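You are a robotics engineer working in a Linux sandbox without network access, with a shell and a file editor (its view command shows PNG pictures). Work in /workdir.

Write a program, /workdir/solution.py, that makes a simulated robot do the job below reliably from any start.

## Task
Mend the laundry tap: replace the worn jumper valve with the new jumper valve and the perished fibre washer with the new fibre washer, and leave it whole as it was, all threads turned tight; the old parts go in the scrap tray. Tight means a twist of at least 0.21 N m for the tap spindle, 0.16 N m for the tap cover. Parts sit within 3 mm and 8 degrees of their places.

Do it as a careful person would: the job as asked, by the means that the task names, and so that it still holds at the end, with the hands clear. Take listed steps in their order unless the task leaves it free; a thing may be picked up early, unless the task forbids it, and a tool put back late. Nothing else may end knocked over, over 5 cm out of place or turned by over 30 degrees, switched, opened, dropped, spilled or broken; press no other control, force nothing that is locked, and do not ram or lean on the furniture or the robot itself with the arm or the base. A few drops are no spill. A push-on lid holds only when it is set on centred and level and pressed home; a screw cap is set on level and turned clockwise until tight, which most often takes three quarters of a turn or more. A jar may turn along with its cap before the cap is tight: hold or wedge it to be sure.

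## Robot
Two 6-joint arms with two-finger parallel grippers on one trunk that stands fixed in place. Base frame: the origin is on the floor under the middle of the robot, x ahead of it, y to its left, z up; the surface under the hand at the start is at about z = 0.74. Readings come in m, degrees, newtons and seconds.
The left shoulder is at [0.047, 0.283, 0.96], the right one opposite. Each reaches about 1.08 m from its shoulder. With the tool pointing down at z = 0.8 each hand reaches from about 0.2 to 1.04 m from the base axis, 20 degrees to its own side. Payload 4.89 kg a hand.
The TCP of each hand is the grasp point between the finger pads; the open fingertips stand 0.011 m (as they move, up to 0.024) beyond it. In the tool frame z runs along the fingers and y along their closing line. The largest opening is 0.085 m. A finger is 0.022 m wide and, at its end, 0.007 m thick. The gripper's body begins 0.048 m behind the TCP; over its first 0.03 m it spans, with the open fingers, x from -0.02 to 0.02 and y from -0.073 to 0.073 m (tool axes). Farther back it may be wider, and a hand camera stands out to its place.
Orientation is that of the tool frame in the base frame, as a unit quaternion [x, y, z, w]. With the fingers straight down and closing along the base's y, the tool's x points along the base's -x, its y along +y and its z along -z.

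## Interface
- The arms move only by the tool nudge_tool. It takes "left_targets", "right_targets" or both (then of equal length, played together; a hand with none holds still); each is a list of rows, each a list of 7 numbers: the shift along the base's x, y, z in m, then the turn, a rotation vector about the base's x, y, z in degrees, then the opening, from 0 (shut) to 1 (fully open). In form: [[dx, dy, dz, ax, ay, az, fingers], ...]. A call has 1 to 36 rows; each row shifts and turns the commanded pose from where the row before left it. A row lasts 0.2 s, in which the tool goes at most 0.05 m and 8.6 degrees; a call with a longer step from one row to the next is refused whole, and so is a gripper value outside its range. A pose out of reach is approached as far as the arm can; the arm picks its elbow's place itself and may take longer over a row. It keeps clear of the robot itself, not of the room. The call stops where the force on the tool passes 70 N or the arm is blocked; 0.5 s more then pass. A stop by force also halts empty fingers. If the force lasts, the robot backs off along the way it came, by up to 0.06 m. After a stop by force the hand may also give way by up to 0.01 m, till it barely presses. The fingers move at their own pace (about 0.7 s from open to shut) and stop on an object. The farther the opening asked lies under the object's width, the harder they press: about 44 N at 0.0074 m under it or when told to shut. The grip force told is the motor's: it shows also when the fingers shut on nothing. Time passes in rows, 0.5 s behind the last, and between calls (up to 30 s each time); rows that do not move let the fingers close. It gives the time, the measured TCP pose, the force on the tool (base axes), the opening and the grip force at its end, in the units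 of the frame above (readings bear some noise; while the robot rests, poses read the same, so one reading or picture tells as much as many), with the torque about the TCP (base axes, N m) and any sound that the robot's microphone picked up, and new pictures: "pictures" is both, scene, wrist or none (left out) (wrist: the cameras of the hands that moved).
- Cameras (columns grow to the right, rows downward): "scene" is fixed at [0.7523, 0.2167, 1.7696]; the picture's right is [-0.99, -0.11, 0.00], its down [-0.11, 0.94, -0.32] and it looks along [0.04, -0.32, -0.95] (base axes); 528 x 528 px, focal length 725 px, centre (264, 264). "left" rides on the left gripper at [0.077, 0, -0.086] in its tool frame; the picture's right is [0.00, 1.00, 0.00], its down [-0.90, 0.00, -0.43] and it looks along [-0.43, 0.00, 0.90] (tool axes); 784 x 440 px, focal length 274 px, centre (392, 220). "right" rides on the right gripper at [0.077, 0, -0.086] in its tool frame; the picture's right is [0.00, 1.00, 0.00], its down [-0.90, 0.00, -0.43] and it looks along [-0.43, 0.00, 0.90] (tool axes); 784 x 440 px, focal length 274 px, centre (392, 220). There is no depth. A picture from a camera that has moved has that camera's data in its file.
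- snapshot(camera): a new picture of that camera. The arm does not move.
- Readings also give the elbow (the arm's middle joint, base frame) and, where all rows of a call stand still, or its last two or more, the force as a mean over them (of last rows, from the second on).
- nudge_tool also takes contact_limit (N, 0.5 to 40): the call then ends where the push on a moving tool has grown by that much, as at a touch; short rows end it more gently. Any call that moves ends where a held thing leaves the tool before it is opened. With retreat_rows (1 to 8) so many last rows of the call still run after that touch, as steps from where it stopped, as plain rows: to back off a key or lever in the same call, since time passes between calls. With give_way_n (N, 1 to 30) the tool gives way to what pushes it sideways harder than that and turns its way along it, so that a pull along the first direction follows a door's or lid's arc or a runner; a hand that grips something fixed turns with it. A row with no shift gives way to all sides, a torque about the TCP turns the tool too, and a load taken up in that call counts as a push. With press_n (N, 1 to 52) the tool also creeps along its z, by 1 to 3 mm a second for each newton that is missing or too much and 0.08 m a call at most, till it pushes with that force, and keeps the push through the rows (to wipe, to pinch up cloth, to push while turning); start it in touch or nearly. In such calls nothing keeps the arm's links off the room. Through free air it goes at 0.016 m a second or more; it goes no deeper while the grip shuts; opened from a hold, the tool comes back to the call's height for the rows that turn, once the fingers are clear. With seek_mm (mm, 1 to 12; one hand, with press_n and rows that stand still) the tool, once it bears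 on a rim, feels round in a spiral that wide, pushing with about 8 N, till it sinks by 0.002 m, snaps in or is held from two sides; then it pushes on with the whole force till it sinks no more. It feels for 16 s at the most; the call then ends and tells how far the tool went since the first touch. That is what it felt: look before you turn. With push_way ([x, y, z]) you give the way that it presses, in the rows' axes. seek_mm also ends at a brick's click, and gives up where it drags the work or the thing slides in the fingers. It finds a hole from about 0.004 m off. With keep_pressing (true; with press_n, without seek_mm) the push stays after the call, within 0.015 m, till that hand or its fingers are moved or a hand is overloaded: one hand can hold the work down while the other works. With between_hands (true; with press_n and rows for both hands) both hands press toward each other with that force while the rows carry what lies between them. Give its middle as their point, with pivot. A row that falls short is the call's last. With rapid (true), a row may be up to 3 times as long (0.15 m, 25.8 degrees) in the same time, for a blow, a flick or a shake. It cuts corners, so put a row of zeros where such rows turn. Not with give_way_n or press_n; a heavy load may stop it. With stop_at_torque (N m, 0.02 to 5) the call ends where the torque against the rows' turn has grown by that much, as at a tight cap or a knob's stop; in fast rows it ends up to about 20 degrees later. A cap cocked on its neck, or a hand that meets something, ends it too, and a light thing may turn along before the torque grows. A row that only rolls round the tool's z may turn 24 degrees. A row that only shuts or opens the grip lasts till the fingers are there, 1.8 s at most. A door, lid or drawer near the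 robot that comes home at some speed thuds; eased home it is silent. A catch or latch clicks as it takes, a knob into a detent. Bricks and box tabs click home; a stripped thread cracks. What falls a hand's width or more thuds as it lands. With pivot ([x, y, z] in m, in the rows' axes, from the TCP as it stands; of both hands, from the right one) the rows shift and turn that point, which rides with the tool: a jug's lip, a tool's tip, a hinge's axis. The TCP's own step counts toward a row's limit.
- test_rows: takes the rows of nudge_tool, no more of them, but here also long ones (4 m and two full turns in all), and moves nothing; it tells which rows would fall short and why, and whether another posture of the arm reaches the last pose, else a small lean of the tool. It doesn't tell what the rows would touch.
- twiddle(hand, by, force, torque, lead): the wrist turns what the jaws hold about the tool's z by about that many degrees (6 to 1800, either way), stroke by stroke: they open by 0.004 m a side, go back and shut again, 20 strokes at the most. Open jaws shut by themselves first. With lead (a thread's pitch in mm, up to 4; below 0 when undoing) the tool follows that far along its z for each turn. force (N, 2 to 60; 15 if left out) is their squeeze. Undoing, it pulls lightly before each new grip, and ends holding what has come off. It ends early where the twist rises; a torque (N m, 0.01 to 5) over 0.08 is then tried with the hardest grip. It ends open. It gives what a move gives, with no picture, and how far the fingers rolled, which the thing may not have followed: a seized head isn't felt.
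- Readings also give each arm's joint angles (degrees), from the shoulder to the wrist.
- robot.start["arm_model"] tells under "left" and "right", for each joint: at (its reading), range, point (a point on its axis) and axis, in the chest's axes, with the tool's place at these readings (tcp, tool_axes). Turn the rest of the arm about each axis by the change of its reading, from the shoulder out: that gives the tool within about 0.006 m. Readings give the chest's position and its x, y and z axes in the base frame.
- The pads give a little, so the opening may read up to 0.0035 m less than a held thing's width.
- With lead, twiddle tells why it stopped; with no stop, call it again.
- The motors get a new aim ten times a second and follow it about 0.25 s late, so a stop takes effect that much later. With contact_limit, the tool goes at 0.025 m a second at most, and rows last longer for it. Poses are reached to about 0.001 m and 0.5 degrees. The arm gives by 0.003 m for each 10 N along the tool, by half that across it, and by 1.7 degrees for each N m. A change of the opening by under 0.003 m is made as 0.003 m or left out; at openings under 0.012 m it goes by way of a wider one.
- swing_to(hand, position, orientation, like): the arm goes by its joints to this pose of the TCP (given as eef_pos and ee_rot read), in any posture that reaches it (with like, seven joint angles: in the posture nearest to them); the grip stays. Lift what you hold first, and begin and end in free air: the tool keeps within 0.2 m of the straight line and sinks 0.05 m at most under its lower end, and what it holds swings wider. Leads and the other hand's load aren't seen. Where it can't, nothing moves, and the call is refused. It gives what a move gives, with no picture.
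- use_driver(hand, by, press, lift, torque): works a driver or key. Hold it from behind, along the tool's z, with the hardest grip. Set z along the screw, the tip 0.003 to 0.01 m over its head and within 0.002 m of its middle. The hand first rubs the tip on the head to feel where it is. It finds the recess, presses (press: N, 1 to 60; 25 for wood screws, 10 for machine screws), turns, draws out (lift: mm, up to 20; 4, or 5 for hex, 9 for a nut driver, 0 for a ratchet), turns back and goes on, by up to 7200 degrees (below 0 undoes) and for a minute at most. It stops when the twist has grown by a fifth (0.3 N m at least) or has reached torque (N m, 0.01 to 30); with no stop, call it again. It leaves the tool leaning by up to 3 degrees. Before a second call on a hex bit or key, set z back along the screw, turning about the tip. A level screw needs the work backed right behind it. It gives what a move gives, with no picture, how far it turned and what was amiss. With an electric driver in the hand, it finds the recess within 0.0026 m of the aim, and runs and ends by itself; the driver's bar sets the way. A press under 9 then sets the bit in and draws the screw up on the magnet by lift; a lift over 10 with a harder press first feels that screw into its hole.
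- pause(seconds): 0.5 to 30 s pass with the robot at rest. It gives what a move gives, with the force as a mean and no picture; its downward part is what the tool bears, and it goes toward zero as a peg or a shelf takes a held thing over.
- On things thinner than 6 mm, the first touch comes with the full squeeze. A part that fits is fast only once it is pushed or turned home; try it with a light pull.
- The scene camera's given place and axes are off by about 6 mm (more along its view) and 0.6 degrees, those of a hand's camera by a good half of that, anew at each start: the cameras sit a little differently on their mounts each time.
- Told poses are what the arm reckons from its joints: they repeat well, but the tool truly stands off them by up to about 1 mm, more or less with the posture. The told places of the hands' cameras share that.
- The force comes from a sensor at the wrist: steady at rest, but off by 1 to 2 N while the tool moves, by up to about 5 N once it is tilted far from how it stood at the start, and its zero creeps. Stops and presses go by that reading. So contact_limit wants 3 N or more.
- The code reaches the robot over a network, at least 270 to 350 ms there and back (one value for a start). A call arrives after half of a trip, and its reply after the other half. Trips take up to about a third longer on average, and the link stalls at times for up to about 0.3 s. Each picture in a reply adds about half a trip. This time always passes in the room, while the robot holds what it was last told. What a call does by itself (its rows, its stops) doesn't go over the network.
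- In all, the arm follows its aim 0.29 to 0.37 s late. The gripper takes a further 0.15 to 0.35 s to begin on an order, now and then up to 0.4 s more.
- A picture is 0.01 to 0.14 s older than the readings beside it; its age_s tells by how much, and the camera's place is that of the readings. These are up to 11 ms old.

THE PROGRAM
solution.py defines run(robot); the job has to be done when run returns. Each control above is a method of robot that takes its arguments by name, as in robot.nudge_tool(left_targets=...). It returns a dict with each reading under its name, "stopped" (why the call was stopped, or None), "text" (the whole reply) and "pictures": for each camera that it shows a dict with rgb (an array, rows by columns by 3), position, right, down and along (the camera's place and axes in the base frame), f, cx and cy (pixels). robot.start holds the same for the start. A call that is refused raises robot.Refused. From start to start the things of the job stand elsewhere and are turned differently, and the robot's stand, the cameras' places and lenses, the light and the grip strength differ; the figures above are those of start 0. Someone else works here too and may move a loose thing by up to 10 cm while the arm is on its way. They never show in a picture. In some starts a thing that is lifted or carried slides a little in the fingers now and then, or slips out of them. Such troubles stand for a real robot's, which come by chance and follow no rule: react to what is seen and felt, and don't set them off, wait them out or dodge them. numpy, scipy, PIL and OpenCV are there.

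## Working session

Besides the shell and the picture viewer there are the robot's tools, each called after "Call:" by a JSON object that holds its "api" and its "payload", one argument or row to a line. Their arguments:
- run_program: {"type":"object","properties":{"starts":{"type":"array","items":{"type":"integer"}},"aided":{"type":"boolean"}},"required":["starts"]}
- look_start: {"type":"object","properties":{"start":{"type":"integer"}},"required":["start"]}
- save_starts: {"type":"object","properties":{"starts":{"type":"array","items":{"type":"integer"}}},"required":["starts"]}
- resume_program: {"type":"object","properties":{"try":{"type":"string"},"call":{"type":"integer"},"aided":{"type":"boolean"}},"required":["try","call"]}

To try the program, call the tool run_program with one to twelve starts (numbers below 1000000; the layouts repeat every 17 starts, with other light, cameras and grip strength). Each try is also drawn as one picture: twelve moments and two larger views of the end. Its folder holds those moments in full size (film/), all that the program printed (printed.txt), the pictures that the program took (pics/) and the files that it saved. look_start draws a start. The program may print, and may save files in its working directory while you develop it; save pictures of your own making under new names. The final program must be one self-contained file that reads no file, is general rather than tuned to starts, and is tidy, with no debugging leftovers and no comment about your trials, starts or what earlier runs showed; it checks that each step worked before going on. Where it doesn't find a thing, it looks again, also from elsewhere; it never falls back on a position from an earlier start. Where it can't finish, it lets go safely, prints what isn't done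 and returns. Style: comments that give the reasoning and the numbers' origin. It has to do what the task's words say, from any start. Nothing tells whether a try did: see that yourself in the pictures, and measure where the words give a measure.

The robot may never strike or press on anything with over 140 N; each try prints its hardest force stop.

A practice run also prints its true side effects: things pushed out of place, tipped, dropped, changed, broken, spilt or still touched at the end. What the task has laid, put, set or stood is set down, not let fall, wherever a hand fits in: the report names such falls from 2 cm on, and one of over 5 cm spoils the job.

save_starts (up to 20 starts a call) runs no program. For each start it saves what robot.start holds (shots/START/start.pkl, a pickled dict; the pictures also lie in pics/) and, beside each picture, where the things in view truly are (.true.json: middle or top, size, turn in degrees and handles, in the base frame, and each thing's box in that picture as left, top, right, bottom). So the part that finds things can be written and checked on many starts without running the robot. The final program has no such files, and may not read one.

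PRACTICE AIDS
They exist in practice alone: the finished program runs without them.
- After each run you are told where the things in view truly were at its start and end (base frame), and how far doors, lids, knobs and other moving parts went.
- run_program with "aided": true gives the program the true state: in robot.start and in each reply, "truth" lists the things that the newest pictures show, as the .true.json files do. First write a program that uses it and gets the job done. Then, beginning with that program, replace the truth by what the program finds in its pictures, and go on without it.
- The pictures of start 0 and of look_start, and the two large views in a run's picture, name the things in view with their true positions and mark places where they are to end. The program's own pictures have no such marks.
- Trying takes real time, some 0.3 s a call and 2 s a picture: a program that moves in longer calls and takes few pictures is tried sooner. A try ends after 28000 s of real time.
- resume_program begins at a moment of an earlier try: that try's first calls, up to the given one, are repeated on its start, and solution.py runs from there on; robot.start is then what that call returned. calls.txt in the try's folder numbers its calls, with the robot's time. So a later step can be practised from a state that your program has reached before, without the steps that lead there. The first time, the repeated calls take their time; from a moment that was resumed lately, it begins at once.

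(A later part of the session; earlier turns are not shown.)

```bash
cd /workdir; ls; ls dev; wc -l src/*.py solution.py; cat build.sh; cat dev/hook.py; cat dev/extra.py
```

```text
build.sh
dev
pics
runs
shots
solution.py
src
start0
base.py
cal.pkl
cam.py
ds.py
e1.py
e10.py
e11.py
e12.py
e13.py
e14.py
e2.py
e3.py
e4.py
e5.py
e6.py
e7.py
e8.py
e9.py
extra.py
extra_drops.py
hook.py
layouts.pkl
mont.py
p1.py
p2.py
poses.pkl
shapes0.py
sub.py
t_big.py
t_gr.py
t_plan.py
t_small.py
tomo.py
v2.py
v3.py
vt.py
     1 src/0_head.py
   178 src/a_geometry.py
    75 src/b_things.py
   269 src/c2_search.py
   205 src/c_vision.py
   132 src/d_robot.py
   337 src/e_bench.py
   249 src/f_plan.py
   384 src/g_job.py
  1907 solution.py
  3737 total
#!/bin/sh
# ./build.sh        -> final program;  ./build.sh dev -> with logging hooks
cd /workdir; cat src/0_head.py src/a_geometry.py src/b_things.py src/c_vision.py src/c2_search.py src/d_robot.py src/e_bench.py src/f_plan.py src/g_job.py > solution.py
[ "$1" = dev ] && cat dev/hook.py >> solution.py
python -c "import ast;ast.parse(open('/workdir/solution.py').read())" && wc -l solution.py


# ======================= DEV HOOKS (not in the final program)
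import os as _os, sys as _sys, pickle as _pickle, time as _time, traceback as _tb
_START=int(_os.getcwd().split('start')[-1].split('_')[0]) if 'start' in _os.getcwd() else -1
_REC=[]; _TRUTH={}; _J=None
def _t(): return _J.hand.reply['time_s']
def _f(v,n=1): return '['+' '.join('%.*f'%(n,x) for x in np.ravel(v))+']'
def _log(*a): print('%6.1f'%_t(),*a)
def _wrap(cls,name,after=None,before=None):
    old=getattr(cls,name) if cls else globals()[name]
    def new(*a,**k):
        if before: before(*a,**k)
        t0=_time.process_time(); r=old(*a,**k)
        if after: after(r,_time.process_time()-t0,*a,**k)
        return r
    if cls: setattr(cls,name,new)
    else: globals()[name]=new
class _Robot:
    def __init__(s,r): s._r=r
    def __getattr__(s,k): return getattr(s._r,k)
    def snapshot(s,camera):
        r=s._r.snapshot(camera=camera); h=_J.hand
        for t in r.get('truth',[]): _TRUTH[t['name']]=t
        st=[f.name for f in _tb.extract_stack()]; tag='/'.join(n for n in st if n in('first_look','survey','look_closely','find_tray','take','fit','set_down'))
        pic=dict(r['pictures'][camera]); pic['rgb']=None
        _REC.append(dict(tag=tag,pic=pic,truth=r.get('truth',[]),p=h.pose.p,R=h['ee_rot'],w=h['opening'],t=_t(),cam=camera,part=_PART[0],
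            mount=tuple(_J.bench.mount),bc=_J.bench.board_colour,tap=_J.bench.tap and tuple(_J.bench.tap),tray=_J.bench.tray and tuple(_J.bench.tray),
            places={p.name:tuple(q) for p,q in _J.bench.places.items()}))
        return r
_PART=[None]
def _err(part,pose):
    t=_TRUTH.get(part.name)
    s='at %s tilt %.0f yaw %.0f'%(_f((pose.p-_J.bench.tap.p)/MM),pose.tilt,pose.yaw)
    return s+(' ERR %s true tilt %d'%(_f((pose(part.shape.middle)-t['centre'])/MM),t['tilt']) if t else '')
def _hand(): h=_J.hand; return '%s yaw %.0f F %s Tz %.2f w %.1f'%(_f((h.pose.p-_J.bench.tap.p)/MM),h.yaw,_f(h['force']),h['wrist_torque'][2],h['opening']/MM)
_wrap(Job,'achieve',before=lambda s,part,done,step:(_log('=====',step.__name__,part.name),_PART.__setitem__(0,part.name)))
_wrap(Bench,'seen_in',lambda r,dt,s,P,part,pose,*a:pose is not None and _log('   seen?',r,part.name,_f(match(P,part.shape,pose,s.bodies(part),part.colour),2),_err(part,pose)))
_wrap(Bench,'find',lambda r,dt,s,part:_log('found',part.name,_err(part,r),'cpu %.1f'%dt))
_wrap(Bench,'find_tray',lambda r,dt,s:_log('tray',_f((r.p-s.tap.p)/MM),'%.0f'%r.yaw,_TRUTH.get('scrap tray') and _f((r.p-_TRUTH['scrap tray']['centre'])/MM)))
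_wrap(Bench,'spot_tap',lambda r,dt,s,*a:_log('spot_tap',r and (_f(r.p,4),round(r.yaw,1)),'cpu %.1f'%dt))
_wrap(Bench,'take_stock',lambda r,dt,s,*a:_log('stock tray',s.tray and (_f(s.tray.p,3),round(s.tray.yaw)),'leaflet',s.leaflet and (_f(s.leaflet.p,3),round(s.leaflet.yaw)),'cpu %.1f'%dt))
_wrap(Bench,'feel_button',lambda r,dt,s:_log('button top %.4f'%r))
_wrap(Bench,'move_tap',before=lambda s,p:_log('TAP MOVED',_f((p.p-s.tap.p)/MM),'%.1f'%(p.yaw-s.tap.yaw)))
def _ft(s,P):
    o=s.bodies()[1:]; t=refine(P,TAP_SHAPE,s.tap,o,(3,3,0),(0,0,3)); _log('   follow',_f((t.p-s.tap.p)[:2]/MM),'%.1f'%(t.yaw-s.tap.yaw),'%.2f'%match(P,TAP_SHAPE,t,o).edges)
_wrap(Bench,'follow_tap',before=_ft)
_wrap(None,'calibrated',lambda r,dt,*a:_log('calibrated',_f(r[0].p/MM),_f(r[1].p,4),'%.1f'%r[1].yaw,'%.2f'%r[2].edges))
def _st(r,dt,picture,shape,pose,tolerance,others=(),colour=None):
    sc=shift_scores(picture, shape, pose, 24, others, colour); sh=np.arange(-24, 25, 2) * picture.camera.inverse()(pose(shape.middle))[2] / picture.f
    _log('   still',r,colour,'tol %.0f near %.0f best %.0f'%(tolerance/MM,sc[np.hypot(sh[:, None], sh) <= tolerance].max(),sc.max()))
_wrap(None,'is_still_at',_st)
def _g(g): y,l=yaw_and_lean(g.R); return '%s yaw %.0f lean %s'%(_f((g.p-_J.bench.tap.p)/MM),y,_f(l[:2],0))
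_wrap(Job,'carry',before=lambda s,part,r:r and _log('plan grip',_g(r[0].tool),'pitch',r[0].pitch,'open %.0f'%(r[0].opening/MM),'place',_g(r[1]),'tilt %.0f'%(r[1]@r[0].held).tilt))
_wrap(Job,'close_on',lambda r,dt,s,*a:_log('   closed',_hand()))
_wrap(Job,'stroke',lambda r,dt,s,*a,**k:_log('   stroke',r,_hand()))
_wrap(Job,'screw_tight',lambda r,dt,s,*a:_log('tight',_hand()))
_wrap(Job,'pull_off',lambda r,dt,s,*a:_log('pulled',_hand()))
_wrap(Hand,'feel',lambda r,dt,s,*a,**k:_log('   feel',r,_hand()))
def _sent(r,dt,s,rows,**k):
    ex=[l for l in s.reply['text'].split('\n') if l and not l.startswith(('left','right','chest','time','stopped','pictures'))]
    if 'press_n' in k or ex: _log('   sent',k,(s.reply['stopped'] or '')[31:80],_hand() if _J.bench.tap else '',ex)
_wrap(Hand,'send',_sent)
_wrap(Job,'recover',before=lambda s:_log('recover',s.bench.tap and _hand()))
def run(robot):
    global _J
    so=_sys.stdout; _sys.stdout=open('log.txt','w',buffering=1)
    try:
        r=_Robot(robot); _J=Job(r)
        if _os.path.exists('/workdir/dev/extra.py'): exec(open('/workdir/dev/extra.py').read(),globals())
        _J.run(); _log('cpu total %.0f'%_time.process_time())
    except Exception: print('CRASH',_tb.format_exc())
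    finally:
        _pickle.dump(_REC,open('rec.pkl','wb')); _sys.stdout.close(); _sys.stdout=so
        L=open('log.txt').read().split('\n'); print('\n'.join(l[:150] for l in L if l.startswith(('Setback','Stopped','The tap','CRASH')))[-600:])
_wrap(Job,'make_room',before=lambda s,part:_log('MAKE ROOM',part.name))
_wrap(Job,'shove',lambda r,dt,s,part,*a:_log('SHOVED',part.name,_hand(),'cpu %.0f'%dt))
# development only: lets chosen parts fall on their way, to test the recovery
_rng=np.random.default_rng(_START)
_OFF=[(p.name,'off') for p in (BUTTON,HANDLE,COVER,OLD_VALVE,OLD_WASHER)]; _ON=[(p.name,'on') for p in FITTING]
_DROPS={(SPINDLE.name,'off') if _START%2 else _ON[2],_OFF[_START%5],_ON[(_START//2)%6]}
_old_travel=Bench.travel
def _travel(s,goal):
    if _J.carried:
        part,grip=_J.carried; key=(part.name,'on' if apart(goal.p,s.tap.p)<0.01 else 'off')
        if key in _DROPS:
            _DROPS.discard(key); h=s.hand; here=h.pose; z=max(s.high,goal.p[2],here.p[2])
            a=Pose(here.R,at_height(here.p,z)); up=h.rows(here,a,0.045); d=goal.p-here.p; d[2]=0
            f=_rng.uniform(0,0.05) if key[1]=='off' else _rng.uniform(0,1)*np.linalg.norm(d)
            rows=up+h.rows(a,a.shifted(unit(d)*f),0.045); h.width=grip.width+6*MM
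            rows[-1][-1]=h.row()[-1]; rows+=[h.row(unit(d)*0.03)]*(2 if key[1]=='off' else 1)+[h.row()]*2
            h.send(rows); _log('FORCED DROP',key,'f %.0f'%(f/MM),_hand()); h.jaws(0)
            raise Setback('forced drop of '+part.name)
    _old_travel(s,goal)
Bench.travel=_travel
```

```bash
cd /workdir; cat runs/044_start504/log.txt | cut -c1-220 | head -150
```

```text
   0.0 spot_tap ('[0.8268 -0.1200 0.7490]', 0.4) cpu 0.6
  27.9 spot_tap ('[0.8188 -0.1202 0.7490]', -0.1) cpu 2.3
  51.1 calibrated [0.1 -31.8 -108.5] [0.8202 -0.1183 0.7490] -0.2 0.43
  60.7    feel True [0.1 0.3 172.5] yaw 0 F [-0.1 0.3 0.4] Tz 0.00 w 0.0
  60.7 button top 0.8975
  60.7 calibrated [0.1 -31.7 -109.0] [0.8202 -0.1183 0.7495] -0.1 0.43
  60.7 stock tray ('[0.558 -0.198 0.749]', 0) leaflet ('[0.722 -0.332 0.740]', -8) cpu 3.1
  60.7    seen? True fibre washer [831.19 0.77 1367.13 0.96] at [-265.4 50.6 10.3] tilt 1 yaw -60 ERR [-0.2 0.3 1.3] true tilt 0
  60.7    seen? True jumper valve [480.13 0.62 637.92 0.27] at [-254.5 107.5 1.0] tilt 1 yaw 1 ERR [-0.0 0.2 1.4] true tilt 0
  60.7    seen? False jumper valve [203.55 0.28 198.50 0.90] at [-455.5 98.1 -4.2] tilt 91 yaw 24 ERR [-219.1 -10.8 -22.1] true tilt 0
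  60.7    seen? False jumper valve [280.51 0.52 475.82 0.04] at [157.9 -25.7 13.5] tilt 140 yaw -150 ERR [422.5 -128.3 -17.8] true tilt 0
  60.7    seen? False jumper valve [313.32 0.33 354.02 0.00] at [229.8 -114.1 16.1] tilt 139 yaw 159 ERR [495.0 -225.2 -15.0] true tilt 0
  60.7 ===== put_aside jumper valve
  82.9    seen? True jumper valve [577.62 0.59 1571.36 0.69] at [-254.0 107.0 0.2] tilt 0 yaw -3 ERR [0.3 -0.2 0.6] true tilt 0
  82.9    seen? True jumper valve [572.67 0.60 1583.34 0.69] at [-253.9 107.0 0.1] tilt 0 yaw 3 ERR [0.3 -0.2 0.5] true tilt 0
  82.9 found jumper valve at [-253.9 107.1 0.0] tilt 0 yaw 0 ERR [0.3 -0.2 0.4] true tilt 0 cpu 1.8
  82.9 ===== put_aside tap button
  94.8    follow [-0.0 -0.0] -0.0 0.47
  94.8    seen? True tap button [455.34 0.54 2213.95 0.97] at [-0.1 -0.5 135.8] tilt 5 yaw 1 ERR [0.3 -0.3 0.3] true tilt 0
  94.8 found tap button at [0.2 0.2 136.0] tilt 0 yaw -0 ERR [0.4 -0.1 0.5] true tilt 0 cpu 0.7
  94.8 plan grip [0.2 0.2 161.5] yaw -0 lean [0 0] pitch 0 open 34 place [-101.0 -99.0 25.5] yaw 0 lean [0 0] tilt 0
  99.7    still True red tol 4 near 121 best 121
 103.8    feel False [0.4 0.8 160.9] yaw 0 F [-0.1 -0.1 -0.3] Tz 0.00 w 33.6
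 109.5    closed [0.1 0.2 162.3] yaw 0 F [-0.4 2.1 -0.8] Tz 0.00 w 18.1
 116.3    sent {}  [0.6 0.1 166.3] yaw 0 F [0.2 0.2 -1.2] Tz 0.01 w 18.1 ['heard: pop']
 116.3 pulled [0.6 0.1 166.3] yaw 0 F [0.2 0.2 -1.2] Tz 0.01 w 18.1
 118.0    feel False [0.5 0.1 178.1] yaw 0 F [-0.5 0.1 -1.0] Tz 0.00 w 18.1
 123.2    feel True [-101.6 -99.6 25.7] yaw -0 F [-0.2 -0.6 -0.2] Tz 0.01 w 18.1
 136.6    seen? True tap button [378.67 0.64 1450.94 0.77] at [-101.8 -99.6 -1.0] tilt 2 yaw 0 ERR [0.4 0.3 -0.5] true tilt 0
 136.6 found tap button at [-101.8 -99.4 -0.0] tilt 0 yaw 0 ERR [0.4 0.3 0.5] true tilt 0 cpu 0.2
 136.6 ===== put_aside cross handle
 146.3    follow [-0.3 0.3] 0.0 0.48
 146.3    seen? True cross handle [2066.88 0.42 8641.68 0.97] at [0.1 0.2 115.7] tilt 0 yaw 0 ERR [0.3 -0.1 0.2] true tilt 0
 146.3 found cross handle at [0.1 0.2 116.0] tilt 0 yaw 0 ERR [0.3 -0.1 0.5] true tilt 0 cpu 0.9
 146.3 plan grip [0.1 0.2 137.0] yaw 0 lean [0 -0] pitch 0 open 74 place [-35.0 -114.0 21.0] yaw 0 lean [0 0] tilt 0
 150.6    still True chrome tol 4 near 342 best 342
 153.7    feel False [-0.0 0.7 137.3] yaw 0 F [-0.5 0.2 -0.6] Tz 0.00 w 74.3
 160.1    closed [0.2 0.3 137.9] yaw 1 F [-0.2 0.2 1.7] Tz -0.01 w 58.0
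 163.0    feel False [0.7 0.2 170.0] yaw 1 F [-0.3 -0.5 -1.6] Tz -0.01 w 58.0
 168.0    feel True [-35.0 -114.2 22.4] yaw 0 F [-0.3 0.0 -0.1] Tz 0.01 w 58.0
 181.3    seen? True cross handle [1752.47 0.42 6627.78 0.85] at [-35.4 -114.3 -0.9] tilt 1 yaw -0 ERR [-0.1 -0.5 -0.4] true tilt 0
 181.3 found cross handle at [-35.3 -114.1 -0.0] tilt 0 yaw -0 ERR [-0.0 -0.4 0.5] true tilt 0 cpu 0.4
 181.3 ===== put_aside tap cover
 191.2    follow [-0.3 0.1] 0.2 0.46
 191.2    seen? True tap cover [3182.96 0.52 18296.23 0.74] at [-0.1 0.4 66.2] tilt 0 yaw -0 ERR [0.2 -0.0 0.7] true tilt 0
 191.2 found tap cover at [-0.0 0.2 66.0] tilt 0 yaw -0 ERR [0.2 -0.1 0.5] true tilt 0 cpu 0.8
 191.2 plan grip [-0.0 0.2 101.0] yaw -150 lean [0 0] pitch 0 open 68 place [-161.0 -72.0 35.0] yaw 0 lean [0 0] tilt 0
 197.2    still True chrome tol 4 near 623 best 623
 203.4    feel False [-0.0 0.5 101.7] yaw -150 F [-0.8 0.2 -0.8] Tz 0.01 w 68.5
 208.4    closed [-0.2 0.2 101.6] yaw -150 F [-0.7 -0.1 -0.7] Tz 0.01 w 52.1
 210.0    stroke False [-0.2 0.2 101.7] yaw -126 F [-0.5 -0.2 -0.6] Tz -0.09 w 52.1
 213.5    stroke False [0.1 0.2 102.8] yaw 150 F [-1.0 -0.6 -6.7] Tz -0.03 w 52.1
 226.5    closed [-0.0 0.3 103.0] yaw -150 F [-0.4 0.2 -0.8] Tz -0.01 w 52.1
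 230.1    stroke False [0.2 0.3 103.9] yaw 150 F [-1.0 0.5 -6.7] Tz -0.03 w 52.1
 243.0    closed [0.6 0.5 103.5] yaw -150 F [-0.1 0.1 -1.0] Tz 0.00 w 52.1
 246.6    stroke False [0.6 -0.3 105.1] yaw 150 F [0.0 0.3 -6.0] Tz -0.04 w 52.1
 258.9    closed [0.5 0.7 105.1] yaw -150 F [-0.4 -0.3 -0.7] Tz 0.00 w 52.1
 262.6    stroke False [0.7 -0.1 106.1] yaw 150 F [0.0 -2.7 -6.6] Tz -0.03 w 52.1
 275.4    closed [-0.3 0.0 106.3] yaw -149 F [-0.6 0.3 -1.0] Tz 0.01 w 52.1
 279.0    stroke False [0.6 -0.1 109.3] yaw 150 F [-0.6 0.1 -2.0] Tz 0.00 w 52.1
 285.5    feel False [0.5 -0.2 194.4] yaw 150 F [-0.6 -0.5 -1.7] Tz -0.01 w 52.1
 291.7    feel True [-161.0 -72.1 34.7] yaw 0 F [-0.5 -0.2 -0.1] Tz 0.03 w 52.1
 304.8    seen? True tap cover [3289.81 0.53 17433.33 0.62] at [-161.3 -72.0 0.0] tilt 0 yaw 149 ERR [-0.0 -0.4 0.5] true tilt 0
 304.8 found tap cover at [-161.2 -72.1 -0.0] tilt 0 yaw -0 ERR [0.0 -0.4 0.5] true tilt 0 cpu 0.3
 304.8 ===== put_aside tap spindle
 314.5    follow [-0.0 0.2] 0.1 0.47
 314.5    seen? True tap spindle [1605.31 0.50 6444.02 0.90] at [-0.0 0.1 75.3] tilt 0 yaw 0 ERR [0.3 -0.2 0.8] true tilt 0
 314.5 found tap spindle at [0.1 0.1 75.0] tilt 0 yaw 0 ERR [0.3 -0.2 0.5] true tilt 0 cpu 0.7
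 314.5 plan grip [0.1 0.1 110.5] yaw -150 lean [-0 0] pitch 0 open 45 place [-122.0 -12.0 35.5] yaw 0 lean [0 0] tilt 0
 320.1    still True brass tol 4 near 240 best 240
 325.2    feel False [0.6 -0.2 109.8] yaw -150 F [-0.1 0.0 -0.8] Tz 0.01 w 44.7
 331.2    closed [-0.4 -0.3 110.6] yaw -150 F [-1.9 3.0 -0.7] Tz 0.11 w 28.3
 333.1    stroke False [-0.3 -0.4 110.7] yaw -126 F [1.1 0.3 -0.8] Tz -0.03 w 28.3
 336.6    stroke False [-0.5 0.1 111.9] yaw 150 F [0.1 4.7 -7.6] Tz -0.01 w 28.3
 346.3    closed [0.3 0.1 111.8] yaw -150 F [-0.8 0.2 -0.2] Tz -0.01 w 28.3
 349.9    stroke False [-0.0 0.4 112.9] yaw 150 F [-0.9 0.4 -6.1] Tz -0.02 w 28.3
 361.5    closed [-0.4 -0.1 112.9] yaw -150 F [0.0 0.3 -0.7] Tz 0.01 w 28.3
 365.2    stroke False [-0.3 0.5 114.0] yaw 150 F [-0.6 2.7 -8.7] Tz -0.03 w 28.3
 375.9    closed [-0.0 0.2 114.3] yaw -150 F [-0.6 0.4 -0.7] Tz 0.01 w 28.3
 379.6    stroke False [-0.0 0.0 115.6] yaw 150 F [-1.0 2.0 -6.1] Tz -0.02 w 28.3
 388.8    closed [-0.1 -0.1 115.6] yaw -150 F [-0.4 0.2 -0.7] Tz 0.02 w 28.8
 392.4    stroke False [-0.3 0.2 119.0] yaw 150 F [-0.6 -0.2 -2.4] Tz 0.00 w 28.8
 396.3    feel False [-0.2 0.0 154.5] yaw 150 F [-0.3 -0.1 -2.1] Tz 0.00 w 28.8
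 402.7    feel True [-121.9 -12.0 35.6] yaw 0 F [0.2 0.0 0.0] Tz 0.02 w 28.8
 416.2    seen? True tap spindle [1336.41 0.56 5851.60 0.92] at [-122.0 -12.0 -0.1] tilt 0 yaw 151 ERR [0.5 -0.2 0.4] true tilt 0
 416.2 found tap spindle at [-121.7 -11.9 -0.0] tilt 0 yaw 151 ERR [0.5 -0.2 0.5] true tilt 0 cpu 0.3
 416.2 ===== scrap worn jumper valve
 426.2    follow [-0.1 0.2] 0.1 0.47
 426.2    seen? True worn jumper valve [448.54 0.43 1585.86 0.81] at [0.1 0.3 66.0] tilt 0 yaw 8 ERR [0.2 -0.1 0.4] true tilt 0
 426.2 found worn jumper valve at [0.0 0.2 66.0] tilt 0 yaw 0 ERR [0.2 -0.1 0.4] true tilt 0 cpu 0.6
 437.0 tray [-261.7 -79.6 -0.0] 0 [0.5 0.1 -10.5]
 437.0 plan grip [0.0 0.2 110.5] yaw -0 lean [0 0] pitch 0 open 22 place [-261.7 -49.6 48.5] yaw 0 lean [0 0] tilt 0
 442.0    still True verdigris tol 4 near 44 best 44
 448.8    feel False [-0.9 0.6 110.2] yaw 0 F [0.2 -0.5 -0.7] Tz 0.02 w 22.1
 454.4    closed [-0.6 0.5 110.5] yaw 0 F [-0.4 0.3 -0.8] Tz 0.00 w 6.3
 456.6    feel False [-0.5 0.3 132.7] yaw 0 F [-0.5 0.0 -1.5] Tz 0.00 w 6.3
 462.5    feel True [-260.7 -49.4 48.5] yaw -0 F [0.4 0.0 0.1] Tz 0.01 w 6.3
 475.7    seen? True worn jumper valve [587.31 0.63 1621.67 0.86] at [-260.8 -49.4 3.6] tilt 0 yaw -4 ERR [0.4 0.3 0.0] true tilt 0
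 475.7 found worn jumper valve at [-260.8 -49.4 4.0] tilt 0 yaw 0 ERR [0.5 0.3 0.4] true tilt 0 cpu 0.2
 485.1 tray [-261.8 -79.7 -0.0] -0 [0.4 0.0 -10.5]
 485.1 ===== scrap perished fibre washer
 495.6    follow [0.1 -0.0] 0.2 0.45
 495.6    seen? True perished fibre washer [1202.88 0.53 4808.48 0.87] at [0.3 0.1 79.9] tilt 0 yaw -3 ERR [0.5 -0.2 -0.1] true tilt 0
 495.6 found perished fibre washer at [0.4 0.2 80.7] tilt 0 yaw 0 ERR [0.6 -0.1 0.7] true tilt 0 cpu 0.5
 506.3 tray [-261.8 -79.6 -0.0] -0 [0.4 0.1 -10.5]
 506.3 plan grip [0.4 0.2 98.7] yaw -0 lean [0 0] pitch 0 open 54 place [-261.8 -91.6 26.5] yaw -45 lean [0 0] tilt 0
 511.7    still True brown tol 4 near 313 best 313
 515.7    feel False [0.1 0.4 98.7] yaw 0 F [-0.7 -0.3 -1.0] Tz 0.02 w 54.4
 518.0    closed [0.1 0.4 98.9] yaw 0 F [-0.7 -0.2 -0.8] Tz 0.01 w 37.6
 520.5    feel False [-0.1 0.2 125.5] yaw 0 F [-0.4 0.4 -1.2] Tz 0.01 w 37.6
 523.3    sent {}  [-57.6 -20.4 203.1] yaw 0 F [-0.5 0.0 -1.0] Tz 0.01 w 44.1 ['heard: thud']
 523.3 FORCED DROP ('perished fibre washer', 'off') f 1 [-57.6 -20.4 203.1] yaw 0 F [-0.5 0.0 -1.0] Tz 0.01 w 44.1
Setback: forced drop of perished fibre washer
 525.1 recover [-57.6 -20.3 203.0] yaw 0 F [-0.3 0.0 -1.0] Tz 0.01 w 0.0
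 529.5    feel False [-57.8 -20.2 232.4] yaw 0 F [-0.5 0.3 -1.4] Tz 0.00 w 12.0
 544.0    follow [-0.1 0.2] 0.2 0.45
 544.0    seen? True perished fibre washer [1257.65 0.46 4854.52 0.89] at [-0.9 0.7 81.0] tilt 1 yaw -2 ERR [1.3 0.4 -1.0] true tilt 5
 544.0    seen? True perished fibre washer [1293.68 0.53 4847.78 0.88] at [-1.4 0.6 81.3] tilt 6 yaw 2 ERR [0.7 0.3 -0.7] true tilt 5
 544.0 found perished fibre washer at [-1.2 0.9 80.7] tilt 0 yaw 0 ERR [1.0 0.5 -1.3] true tilt 5 cpu 1.5
 555.7 tray [-261.8 -79.6 -0.0] 0 [0.4 0.0 -10.5]
 555.7 plan grip [-1.2 0.9 98.7] yaw -0 lean [0 0] pitch 0 open 54 place [-261.8 -91.6 26.5] yaw -45 lean [0 0] tilt 0
 561.2    still True brown tol 4 near 302 best 302
 567.6    feel False [-0.8 0.7 98.3] yaw 0 F [-0.3 0.1 -1.2] Tz 0.01 w 54.4
 574.0    closed [-1.4 0.6 98.3] yaw -0 F [-0.1 0.0 -1.1] Tz 0.00 w 37.2
 576.5    feel False [-1.2 0.8 125.3] yaw -0 F [-0.3 0.1 -1.0] Tz -0.01 w 37.2
 582.6    feel True [-261.5 -91.5 26.5] yaw -45 F [-0.5 0.1 0.1] Tz 0.03 w 37.2
 595.5    seen? True perished fibre washer [739.56 0.89 3273.09 0.88] at [-261.3 -91.6 1.8] tilt 0 yaw -45 ERR [-0.1 0.1 -1.2] true tilt 0
 595.5 found perished fibre washer at [-261.4 -91.6 4.0] tilt 0 yaw 0 ERR [-0.2 0.1 1.0] true tilt 0 cpu 0.2
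 605.0 tray [-261.7 -79.6 -0.0] 0 [0.5 0.1 -10.5]
 605.0 ===== fit jumper valve
 615.3    seen? True jumper valve [579.87 0.58 1563.30 0.68] at [-253.9 106.9 0.0] tilt 0 yaw 4 ERR [0.3 -0.3 0.4] true tilt 0
 615.3 found jumper valve at [-253.9 107.0 -0.0] tilt 0 yaw 0 ERR [0.3 -0.3 0.4] true tilt 0 cpu 0.2
 619.6    still True brass tol 4 near 154 best 154
 623.9    feel False [-253.8 107.1 44.1] yaw -0 F [-0.1 -0.1 -1.0] Tz 0.02 w 21.6
 625.7    closed [-253.9 106.4 44.2] yaw -0 F [-0.6 0.1 -0.7] Tz 0.02 w 6.3
 628.2    feel False [-253.8 106.3 69.7] yaw -0 F [0.2 0.3 -1.9] Tz 0.00 w 6.3
 630.7    sent {}  [-220.4 92.4 202.5] yaw -0 F [-0.1 0.1 -1.1] Tz 0.00 w 12.0 ['heard: thud']
 630.7 FORCED DROP ('jumper valve', 'on') f 7 [-220.4 92.4 202.5] yaw -0 F [-0.1 0.1 -1.1] Tz 0.00 w 12.0
 632.3    sent {}  [-220.5 92.5 202.6] yaw -0 F [-0.3 0.2 -1.0] Tz -0.01 w 0.0 ['heard: thud, thud']
Setback: forced drop of jumper valve
 632.3 recover [-220.5 92.5 202.6] yaw -0 F [-0.3 0.2 -1.0] Tz -0.01 w 0.0
 636.7    feel False [-220.4 92.6 231.9] yaw -0 F [-0.6 -0.2 -1.4] Tz 0.00 w 12.0
 651.5    seen? False jumper valve [569.81 0.04 1544.12 0.00] at [-254.4 106.1 -2.3] tilt 5 yaw -0 ERR [17.9 128.2 759.0] true tilt 101
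 651.5    seen? False jumper valve [484.38 0.10 1956.64 0.00] at [-250.9 123.3 38.3] tilt 164 yaw 120 ERR [24.4 139.3 764.6] true tilt 101
 675.2 stock tray ('[0.558 -0.198 0.749]', 0) leaflet ('[0.724 -0.332 0.740]', -8) cpu 2.6
 675.2    seen? True tap button [340.30 0.64 594.38 0.98] at [-101.5 -100.2 -1.0] tilt 8 yaw -0 ERR [0.2 0.2 -0.6] true tilt 0
 675.2    seen? True cross handle [1484.04 0.37 3049.31 0.93] at [-35.6 -115.1 -1.8] tilt 1 yaw -0 ERR [-0.2 -1.3 -1.3] true tilt 0
 675.2    seen? True tap cover [2801.49 0.60 5953.32 0.90] at [-161.4 -72.8 -0.2] tilt 0 yaw 2 ERR [-0.2 -1.0 0.3] true tilt 0
 675.2    seen? True tap spindle [1028.75 0.52 2087.29 0.75] at [-121.5 -11.8 0.8] tilt 1 yaw 151 ERR [0.4 0.0 1.3] true tilt 0
 675.2    seen? True worn jumper valve [371.36 0.62 680.71 0.91] at [-261.4 -49.7 2.1] tilt 1 yaw -0 ERR [0.0 -0.0 -1.5] true tilt 0
```

```bash
cd /workdir; cat runs/044_start504/log.txt | cut -c1-220 | sed -n '150,260p'
```

```text
 675.2    seen? True worn jumper valve [371.36 0.62 680.71 0.91] at [-261.4 -49.7 2.1] tilt 1 yaw -0 ERR [0.0 -0.0 -1.5] true tilt 0
 675.2    seen? True perished fibre washer [576.40 0.88 1454.94 0.99] at [-261.5 -91.8 1.1] tilt 1 yaw 0 ERR [-0.3 -0.2 -1.9] true tilt 0
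 675.2    seen? True fibre washer [833.54 0.75 1528.53 0.96] at [-265.1 50.3 9.4] tilt 0 yaw -60 ERR [0.1 0.0 0.4] true tilt 0
 675.2    seen? False jumper valve [272.60 0.51 415.76 0.11] at [156.4 -25.6 15.3] tilt 139 yaw -180 ERR [441.3 -5.0 745.3] true tilt 101
 675.2    seen? False jumper valve [310.87 0.34 324.71 0.00] at [227.6 -113.3 16.2] tilt 125 yaw 161 ERR [514.6 -97.6 749.5] true tilt 101
 675.2    seen? False jumper valve [305.95 0.24 521.27 0.80] at [-376.4 78.3 22.1] tilt 138 yaw -60 ERR [-109.8 108.9 752.3] true tilt 101
 675.2    seen? False jumper valve [501.37 0.25 1256.16 0.11] at [3.9 0.1 74.4] tilt 30 yaw 178 ERR [268.1 20.0 833.3] true tilt 101
 675.2    seen? False jumper valve [331.04 0.21 560.53 0.95] at [-306.5 -130.5 3.7] tilt 70 yaw -2 ERR [-16.5 -109.5 753.3] true tilt 101
 675.2    seen? False jumper valve [328.48 0.20 763.46 0.68] at [-272.1 -90.4 29.0] tilt 159 yaw 120 ERR [6.9 -72.3 755.8] true tilt 101
 675.2    seen? False jumper valve [335.44 0.21 867.94 0.67] at [-271.5 -91.8 31.9] tilt 152 yaw -120 ERR [3.6 -62.9 759.6] true tilt 101
 675.2    seen? True jumper valve [368.67 0.32 598.43 0.94] at [-305.6 -26.0 9.8] tilt 72 yaw -3 ERR [-15.4 -5.2 758.9] true tilt 101
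 675.2    seen? False jumper valve [448.94 0.22 808.72 0.99] at [-225.2 -134.2 15.2] tilt 52 yaw 114 ERR [44.8 -99.7 769.7] true tilt 101
 675.2    seen? False jumper valve [376.25 0.19 969.68 0.74] at [-247.8 -82.6 40.4] tilt 143 yaw 92 ERR [24.7 -72.7 769.6] true tilt 101
 675.2    seen? False jumper valve [397.26 0.16 839.67 0.99] at [-233.4 -34.2 33.2] tilt 110 yaw 100 ERR [44.9 -29.5 770.6] true tilt 101
 675.2    seen? True jumper valve [360.50 0.31 638.58 0.90] at [-217.8 -26.4 12.2] tilt 77 yaw 175 ERR [38.0 -5.4 759.6] true tilt 101
 704.5    seen? False jumper valve [404.63 0.17 1281.37 0.91] at [-304.3 -24.8 11.4] tilt 74 yaw -9 ERR [-13.9 -4.1 759.8] true tilt 101
 704.5    seen? False jumper valve [487.24 0.22 1543.67 0.98] at [-306.2 -29.7 16.2] tilt 95 yaw -173 ERR [-15.2 -8.7 758.3] true tilt 101
 715.2    seen? False jumper valve [454.99 0.16 1256.27 0.93] at [-217.5 -27.9 11.1] tilt 74 yaw 173 ERR [38.6 -5.3 759.4] true tilt 101
 715.2    seen? False jumper valve [414.61 0.21 1879.27 1.00] at [-226.4 -31.6 25.7] tilt 143 yaw -1 ERR [35.9 -10.5 755.0] true tilt 101
 739.3 stock tray ('[0.559 -0.198 0.749]', 0) leaflet ('[0.722 -0.334 0.740]', -8) cpu 2.5
 739.3    seen? True tap button [359.71 0.72 669.03 0.98] at [-101.9 -99.7 0.2] tilt 5 yaw -0 ERR [0.5 0.5 0.7] true tilt 0
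 739.3    seen? True cross handle [1343.13 0.40 3074.12 0.93] at [-35.4 -114.5 -2.1] tilt 1 yaw -0 ERR [-0.1 -0.8 -1.6] true tilt 0
 739.3    seen? True tap cover [2653.99 0.57 5926.80 0.83] at [-161.2 -72.3 1.0] tilt 0 yaw 3 ERR [-0.1 -0.6 1.5] true tilt 0
 739.3    seen? True tap spindle [845.45 0.55 2100.97 0.86] at [-121.6 -11.8 -0.7] tilt 0 yaw 151 ERR [0.5 -0.0 -0.2] true tilt 0
 739.3    seen? True worn jumper valve [380.86 0.59 689.61 0.94] at [-260.8 -49.6 2.3] tilt 0 yaw 1 ERR [0.4 0.2 -1.3] true tilt 0
 739.3    seen? True perished fibre washer [561.33 0.84 1537.54 0.96] at [-261.5 -91.6 0.9] tilt 2 yaw -0 ERR [-0.2 0.1 -2.1] true tilt 0
 739.3    seen? True fibre washer [910.90 0.76 1550.55 0.96] at [-265.0 50.5 9.7] tilt 1 yaw -59 ERR [0.2 0.2 0.7] true tilt 0
 739.3    seen? False jumper valve [282.10 0.52 423.58 0.13] at [155.8 -24.8 16.9] tilt 140 yaw 180 ERR [440.6 -3.8 746.7] true tilt 101
 739.3    seen? False jumper valve [342.19 0.30 375.22 0.07] at [234.6 -121.7 5.9] tilt 52 yaw 135 ERR [499.2 -89.9 760.4] true tilt 101
 739.3    seen? True jumper valve [568.08 0.29 1233.62 0.24] at [3.0 0.3 76.3] tilt 37 yaw -179 ERR [265.5 21.2 834.1] true tilt 101
 739.3    seen? False jumper valve [29.02 0.48 9.34 0.00] at [26.8 4.7 31.9] tilt 54 yaw 135 ERR [289.6 35.3 786.0] true tilt 101
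 757.8    follow [-0.1 0.2] 0.1 0.46
 757.8    seen? False jumper valve [527.04 0.17 1991.06 0.46] at [4.8 -0.3 74.1] tilt 37 yaw -178 ERR [267.3 20.7 831.9] true tilt 101
 757.8    seen? False jumper valve [527.64 0.19 1815.15 0.69] at [-12.5 -0.3 73.5] tilt 36 yaw 3 ERR [271.1 21.0 831.5] true tilt 101
 757.8    seen? False jumper valve [440.81 0.24 839.94 0.99] at [-300.7 -132.7 14.7] tilt 47 yaw 21 ERR [-15.3 -107.2 770.4] true tilt 101
 757.8    seen? False jumper valve [317.29 0.25 743.97 0.36] at [-263.8 -92.9 24.1] tilt 174 yaw 0 ERR [7.5 -72.1 749.8] true tilt 101
 757.8    seen? False jumper valve [375.15 0.15 996.30 0.78] at [-271.9 -43.0 37.1] tilt 144 yaw 90 ERR [1.8 -32.9 766.2] true tilt 101
 757.8    seen? False jumper valve [440.61 0.22 848.84 0.95] at [-299.8 -27.4 16.1] tilt 34 yaw -27 ERR [-18.1 -12.0 774.4] true tilt 101
 757.8    seen? True jumper valve [309.36 0.29 649.52 0.94] at [-217.6 -129.8 11.3] tilt 101 yaw 14 ERR [38.1 -109.8 751.4] true tilt 101
 757.8    seen? False jumper valve [294.57 0.22 663.56 0.53] at [-258.5 -90.8 20.6] tilt 171 yaw -120 ERR [14.5 -67.2 746.5] true tilt 101
 757.8    seen? False jumper valve [93.55 0.49 369.48 1.00] at [-217.1 -58.8 -0.2] tilt 88 yaw 180 ERR [38.2 -38.0 743.8] true tilt 101
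 757.8    seen? False jumper valve [201.66 0.24 514.07 0.92] at [-215.0 -31.1 3.8] tilt 94 yaw -5 ERR [40.4 -10.1 746.0] true tilt 101
 778.5    seen? False jumper valve [330.45 0.17 1056.78 0.93] at [-218.6 -131.3 10.3] tilt 88 yaw 121 ERR [36.8 -110.0 754.6] true tilt 101
 778.5    seen? False jumper valve [471.23 0.27 1207.67 0.88] at [-223.9 -140.7 14.0] tilt 93 yaw -144 ERR [49.4 -102.1 756.6] true tilt 101
 802.4 stock tray ('[0.558 -0.198 0.749]', 0) leaflet ('[0.722 -0.332 0.740]', -8) cpu 2.3
 802.4    seen? True tap button [386.96 0.71 682.65 0.98] at [-101.7 -99.5 1.4] tilt 2 yaw 0 ERR [0.4 0.4 1.9] true tilt 0
 802.4    seen? True cross handle [1404.65 0.43 3095.17 0.93] at [-36.4 -115.1 -2.1] tilt 4 yaw -1 ERR [-0.5 -1.2 -1.6] true tilt 0
 802.4    seen? True tap cover [2535.21 0.52 5790.95 0.86] at [-160.8 -72.0 0.1] tilt 1 yaw 0 ERR [0.1 -0.4 0.6] true tilt 0
 802.4    seen? True tap spindle [1153.05 0.53 2120.71 0.77] at [-122.0 -11.6 -0.2] tilt 0 yaw 150 ERR [0.3 -0.0 0.3] true tilt 0
 802.4    seen? True worn jumper valve [430.27 0.59 675.13 0.94] at [-261.1 -49.2 2.5] tilt 0 yaw -1 ERR [0.1 0.4 -1.1] true tilt 0
 802.4    seen? True perished fibre washer [641.82 0.88 1486.15 1.00] at [-261.7 -91.5 0.8] tilt 0 yaw 0 ERR [-0.4 0.2 -2.2] true tilt 0
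 802.4    seen? True fibre washer [884.97 0.75 1475.43 0.96] at [-265.3 50.6 10.2] tilt 2 yaw -59 ERR [-0.0 0.3 1.2] true tilt 0
 802.4    seen? True jumper valve [198.35 0.30 155.16 0.72] at [-472.8 82.9 21.0] tilt 128 yaw -45 ERR [-209.9 113.2 753.5] true tilt 101
 802.4    seen? False jumper valve [280.52 0.50 473.52 0.06] at [157.9 -25.2 12.4] tilt 131 yaw 158 ERR [444.6 -5.8 744.3] true tilt 101
 802.4    seen? False jumper valve [322.20 0.34 346.70 0.01] at [228.8 -115.2 16.7] tilt 139 yaw -180 ERR [513.7 -94.2 746.7] true tilt 101
 818.6    seen? False jumper valve [492.93 0.09 1778.85 0.27] at [-473.4 82.6 21.2] tilt 129 yaw -43 ERR [-210.7 112.4 753.4] true tilt 101
 818.6    seen? False jumper valve [515.94 0.15 2027.12 0.39] at [-481.4 74.0 40.4] tilt 146 yaw -152 ERR [-199.7 100.0 769.1] true tilt 101
 818.6    seen? True jumper valve [457.22 0.28 1082.51 0.25] at [1.3 2.0 74.4] tilt 19 yaw -120 ERR [271.6 17.7 834.8] true tilt 101
 818.6    seen? False jumper valve [19.31 0.23 12.73 0.00] at [20.4 16.9 35.1] tilt 35 yaw -90 ERR [293.5 27.4 793.2] true tilt 101
 833.2    follow [-0.0 0.0] 0.1 0.46
 833.2    seen? False jumper valve [577.32 0.19 2057.73 0.55] at [1.2 1.8 74.8] tilt 17 yaw -120 ERR [271.9 18.0 835.4] true tilt 101
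 833.2    seen? False jumper valve [516.16 0.17 1728.08 0.71] at [6.2 10.2 72.9] tilt 32 yaw -121 ERR [274.7 22.6 831.6] true tilt 101
 833.2    seen? False jumper valve [400.39 0.23 735.25 1.00] at [-300.0 -132.6 13.5] tilt 28 yaw 29 ERR [-19.6 -107.5 772.8] true tilt 101
 833.2    seen? False jumper valve [303.01 0.13 774.94 0.73] at [-265.2 -60.2 14.1] tilt 110 yaw 65 ERR [1.8 -55.1 751.4] true tilt 101
 833.2    seen? True jumper valve [158.20 0.28 519.93 0.85] at [-266.0 -78.2 -1.2] tilt 82 yaw 106 ERR [3.1 -40.4 745.0] true tilt 101
 833.2    seen? False jumper valve [397.28 0.27 917.03 0.89] at [-302.3 -32.3 35.7] tilt 120 yaw 177 ERR [-13.7 -9.6 770.4] true tilt 101
 833.2    seen? False jumper valve [334.59 0.26 574.14 1.00] at [-218.5 -130.8 4.9] tilt 88 yaw 175 ERR [36.8 -109.8 749.1] true tilt 101
 833.2    seen? False jumper valve [333.29 0.20 706.60 0.63] at [-257.4 -84.1 24.0] tilt 166 yaw -179 ERR [20.0 -64.0 750.2] true tilt 101
 833.2    seen? True jumper valve [306.23 0.31 551.46 0.35] at [-256.6 -52.6 22.8] tilt 172 yaw -180 ERR [14.4 -30.5 748.6] true tilt 101
 833.2    seen? False jumper valve [410.08 0.24 802.25 0.89] at [-217.9 -29.2 14.6] tilt 73 yaw 168 ERR [38.3 -7.3 763.4] true tilt 101
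 854.9    seen? False jumper valve [315.86 0.25 1157.03 0.48] at [-257.7 -54.5 22.0] tilt 174 yaw -179 ERR [13.8 -34.3 747.7] true tilt 101
 854.9    seen? False jumper valve [314.87 0.20 1240.34 0.91] at [-255.2 -18.6 7.1] tilt 96 yaw 88 ERR [17.9 -15.7 748.8] true tilt 101
 865.4    seen? False jumper valve [177.27 0.18 850.98 0.64] at [-267.7 -79.4 -2.2] tilt 79 yaw 106 ERR [2.8 -41.4 744.6] true tilt 101
 865.4    seen? True jumper valve [315.83 0.34 1327.60 0.46] at [-257.5 -57.7 22.9] tilt 148 yaw -59 ERR [11.2 -28.6 751.3] true tilt 101
 865.4 found jumper valve at [-257.5 -57.7 22.9] tilt 148 yaw -59 ERR [11.2 -28.6 751.3] true tilt 101 cpu 69.2
 865.4 MAKE ROOM jumper valve
Setback: no way was found to take the jumper valve and set it down
 865.4 recover [-260.1 -79.7 109.6] yaw 120 F [-0.7 0.1 -1.8] Tz 0.02 w 85.3
 899.8    feel False [-259.9 -79.5 139.1] yaw 120 F [-0.4 -0.4 -2.4] Tz 0.00 w 85.3
 912.7    seen? True jumper valve [324.47 0.35 1322.13 0.45] at [-256.7 -56.6 22.8] tilt 147 yaw -60 ERR [11.5 -27.5 751.3] true tilt 101
 912.7 found jumper valve at [-256.7 -56.6 22.8] tilt 147 yaw -60 ERR [11.5 -27.5 751.3] true tilt 101 cpu 0.2
 912.7 MAKE ROOM jumper valve
Setback: no way was found to take the jumper valve and set it down
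 912.7 recover [-252.9 -32.0 109.8] yaw -120 F [0.0 -0.1 -1.7] Tz 0.02 w 85.3
 947.1    feel False [-252.0 -31.8 140.0] yaw -120 F [0.1 0.1 -2.1] Tz 0.01 w 85.3
 960.1    seen? True jumper valve [312.01 0.37 1150.72 0.50] at [-256.6 -56.9 22.1] tilt 146 yaw -60 ERR [11.0 -28.0 750.7] true tilt 101
 960.1 found jumper valve at [-256.6 -56.9 22.1] tilt 146 yaw -60 ERR [11.0 -28.0 750.7] true tilt 101 cpu 0.2
 960.1 MAKE ROOM jumper valve
Setback: no way was found to take the jumper valve and set it down
 960.1 recover [-251.5 -65.6 109.5] yaw 120 F [-0.4 0.0 -1.6] Tz -0.01 w 85.3
 994.5    feel False [-252.1 -65.4 139.4] yaw 120 F [0.0 0.1 -1.9] Tz 0.00 w 85.3
1007.5    seen? True jumper valve [319.10 0.35 1160.41 0.50] at [-256.8 -56.6 22.4] tilt 146 yaw -60 ERR [10.7 -27.7 751.1] true tilt 101
1007.5 found jumper valve at [-256.8 -56.6 22.4] tilt 146 yaw -60 ERR [10.7 -27.7 751.1] true tilt 101 cpu 0.2
1007.5 MAKE ROOM jumper valve
Setback: no way was found to take the jumper valve and set it down
1007.5 recover [-253.2 -31.3 110.1] yaw -120 F [-0.4 -0.2 -1.4] Tz 0.01 w 85.3
1042.0    feel False [-252.8 -31.7 140.0] yaw -120 F [-0.5 0.5 -2.2] Tz 0.00 w 85.3
1055.0    seen? True jumper valve [312.24 0.37 1348.60 0.42] at [-257.0 -56.7 22.6] tilt 146 yaw -60 ERR [10.5 -27.7 751.3] true tilt 101
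1055.0 found jumper valve at [-257.0 -56.7 22.6] tilt 146 yaw -60 ERR [10.5 -27.7 751.3] true tilt 101 cpu 0.2
1055.0 MAKE ROOM jumper valve
Setback: no way was found to take the jumper valve and set it down
1055.0 recover [-253.1 -66.6 110.2] yaw 120 F [-0.7 0.3 -1.5] Tz 0.00 w 85.3
1089.3    feel False [-252.9 -65.6 139.6] yaw 120 F [-0.8 -0.1 -1.6] Tz 0.01 w 85.3
1102.2    seen? True jumper valve [316.05 0.35 1413.43 0.41] at [-256.9 -56.5 22.8] tilt 147 yaw -60 ERR [10.9 -27.7 751.4] true tilt 101
1102.2 found jumper valve at [-256.9 -56.5 22.8] tilt 147 yaw -60 ERR [10.9 -27.7 751.4] true tilt 101 cpu 0.2
1102.2 MAKE ROOM jumper valve
Setback: no way was found to take the jumper valve and set it down
1102.2 recover [-252.2 -31.1 109.6] yaw -120 F [-0.2 0.1 -1.4] Tz 0.01 w 85.3
1136.6    feel False [-252.7 -31.3 139.5] yaw -120 F [-0.7 0.0 -1.7] Tz 0.00 w 85.3
1149.6    seen? True jumper valve [320.95 0.36 1393.09 0.42] at [-256.8 -56.7 22.6] tilt 146 yaw -61 ERR [10.9 -27.6 751.4] true tilt 101
1149.6 found jumper valve at [-256.8 -56.7 22.6] tilt 146 yaw -61 ERR [10.9 -27.6 751.4] true tilt 101 cpu 0.2
```

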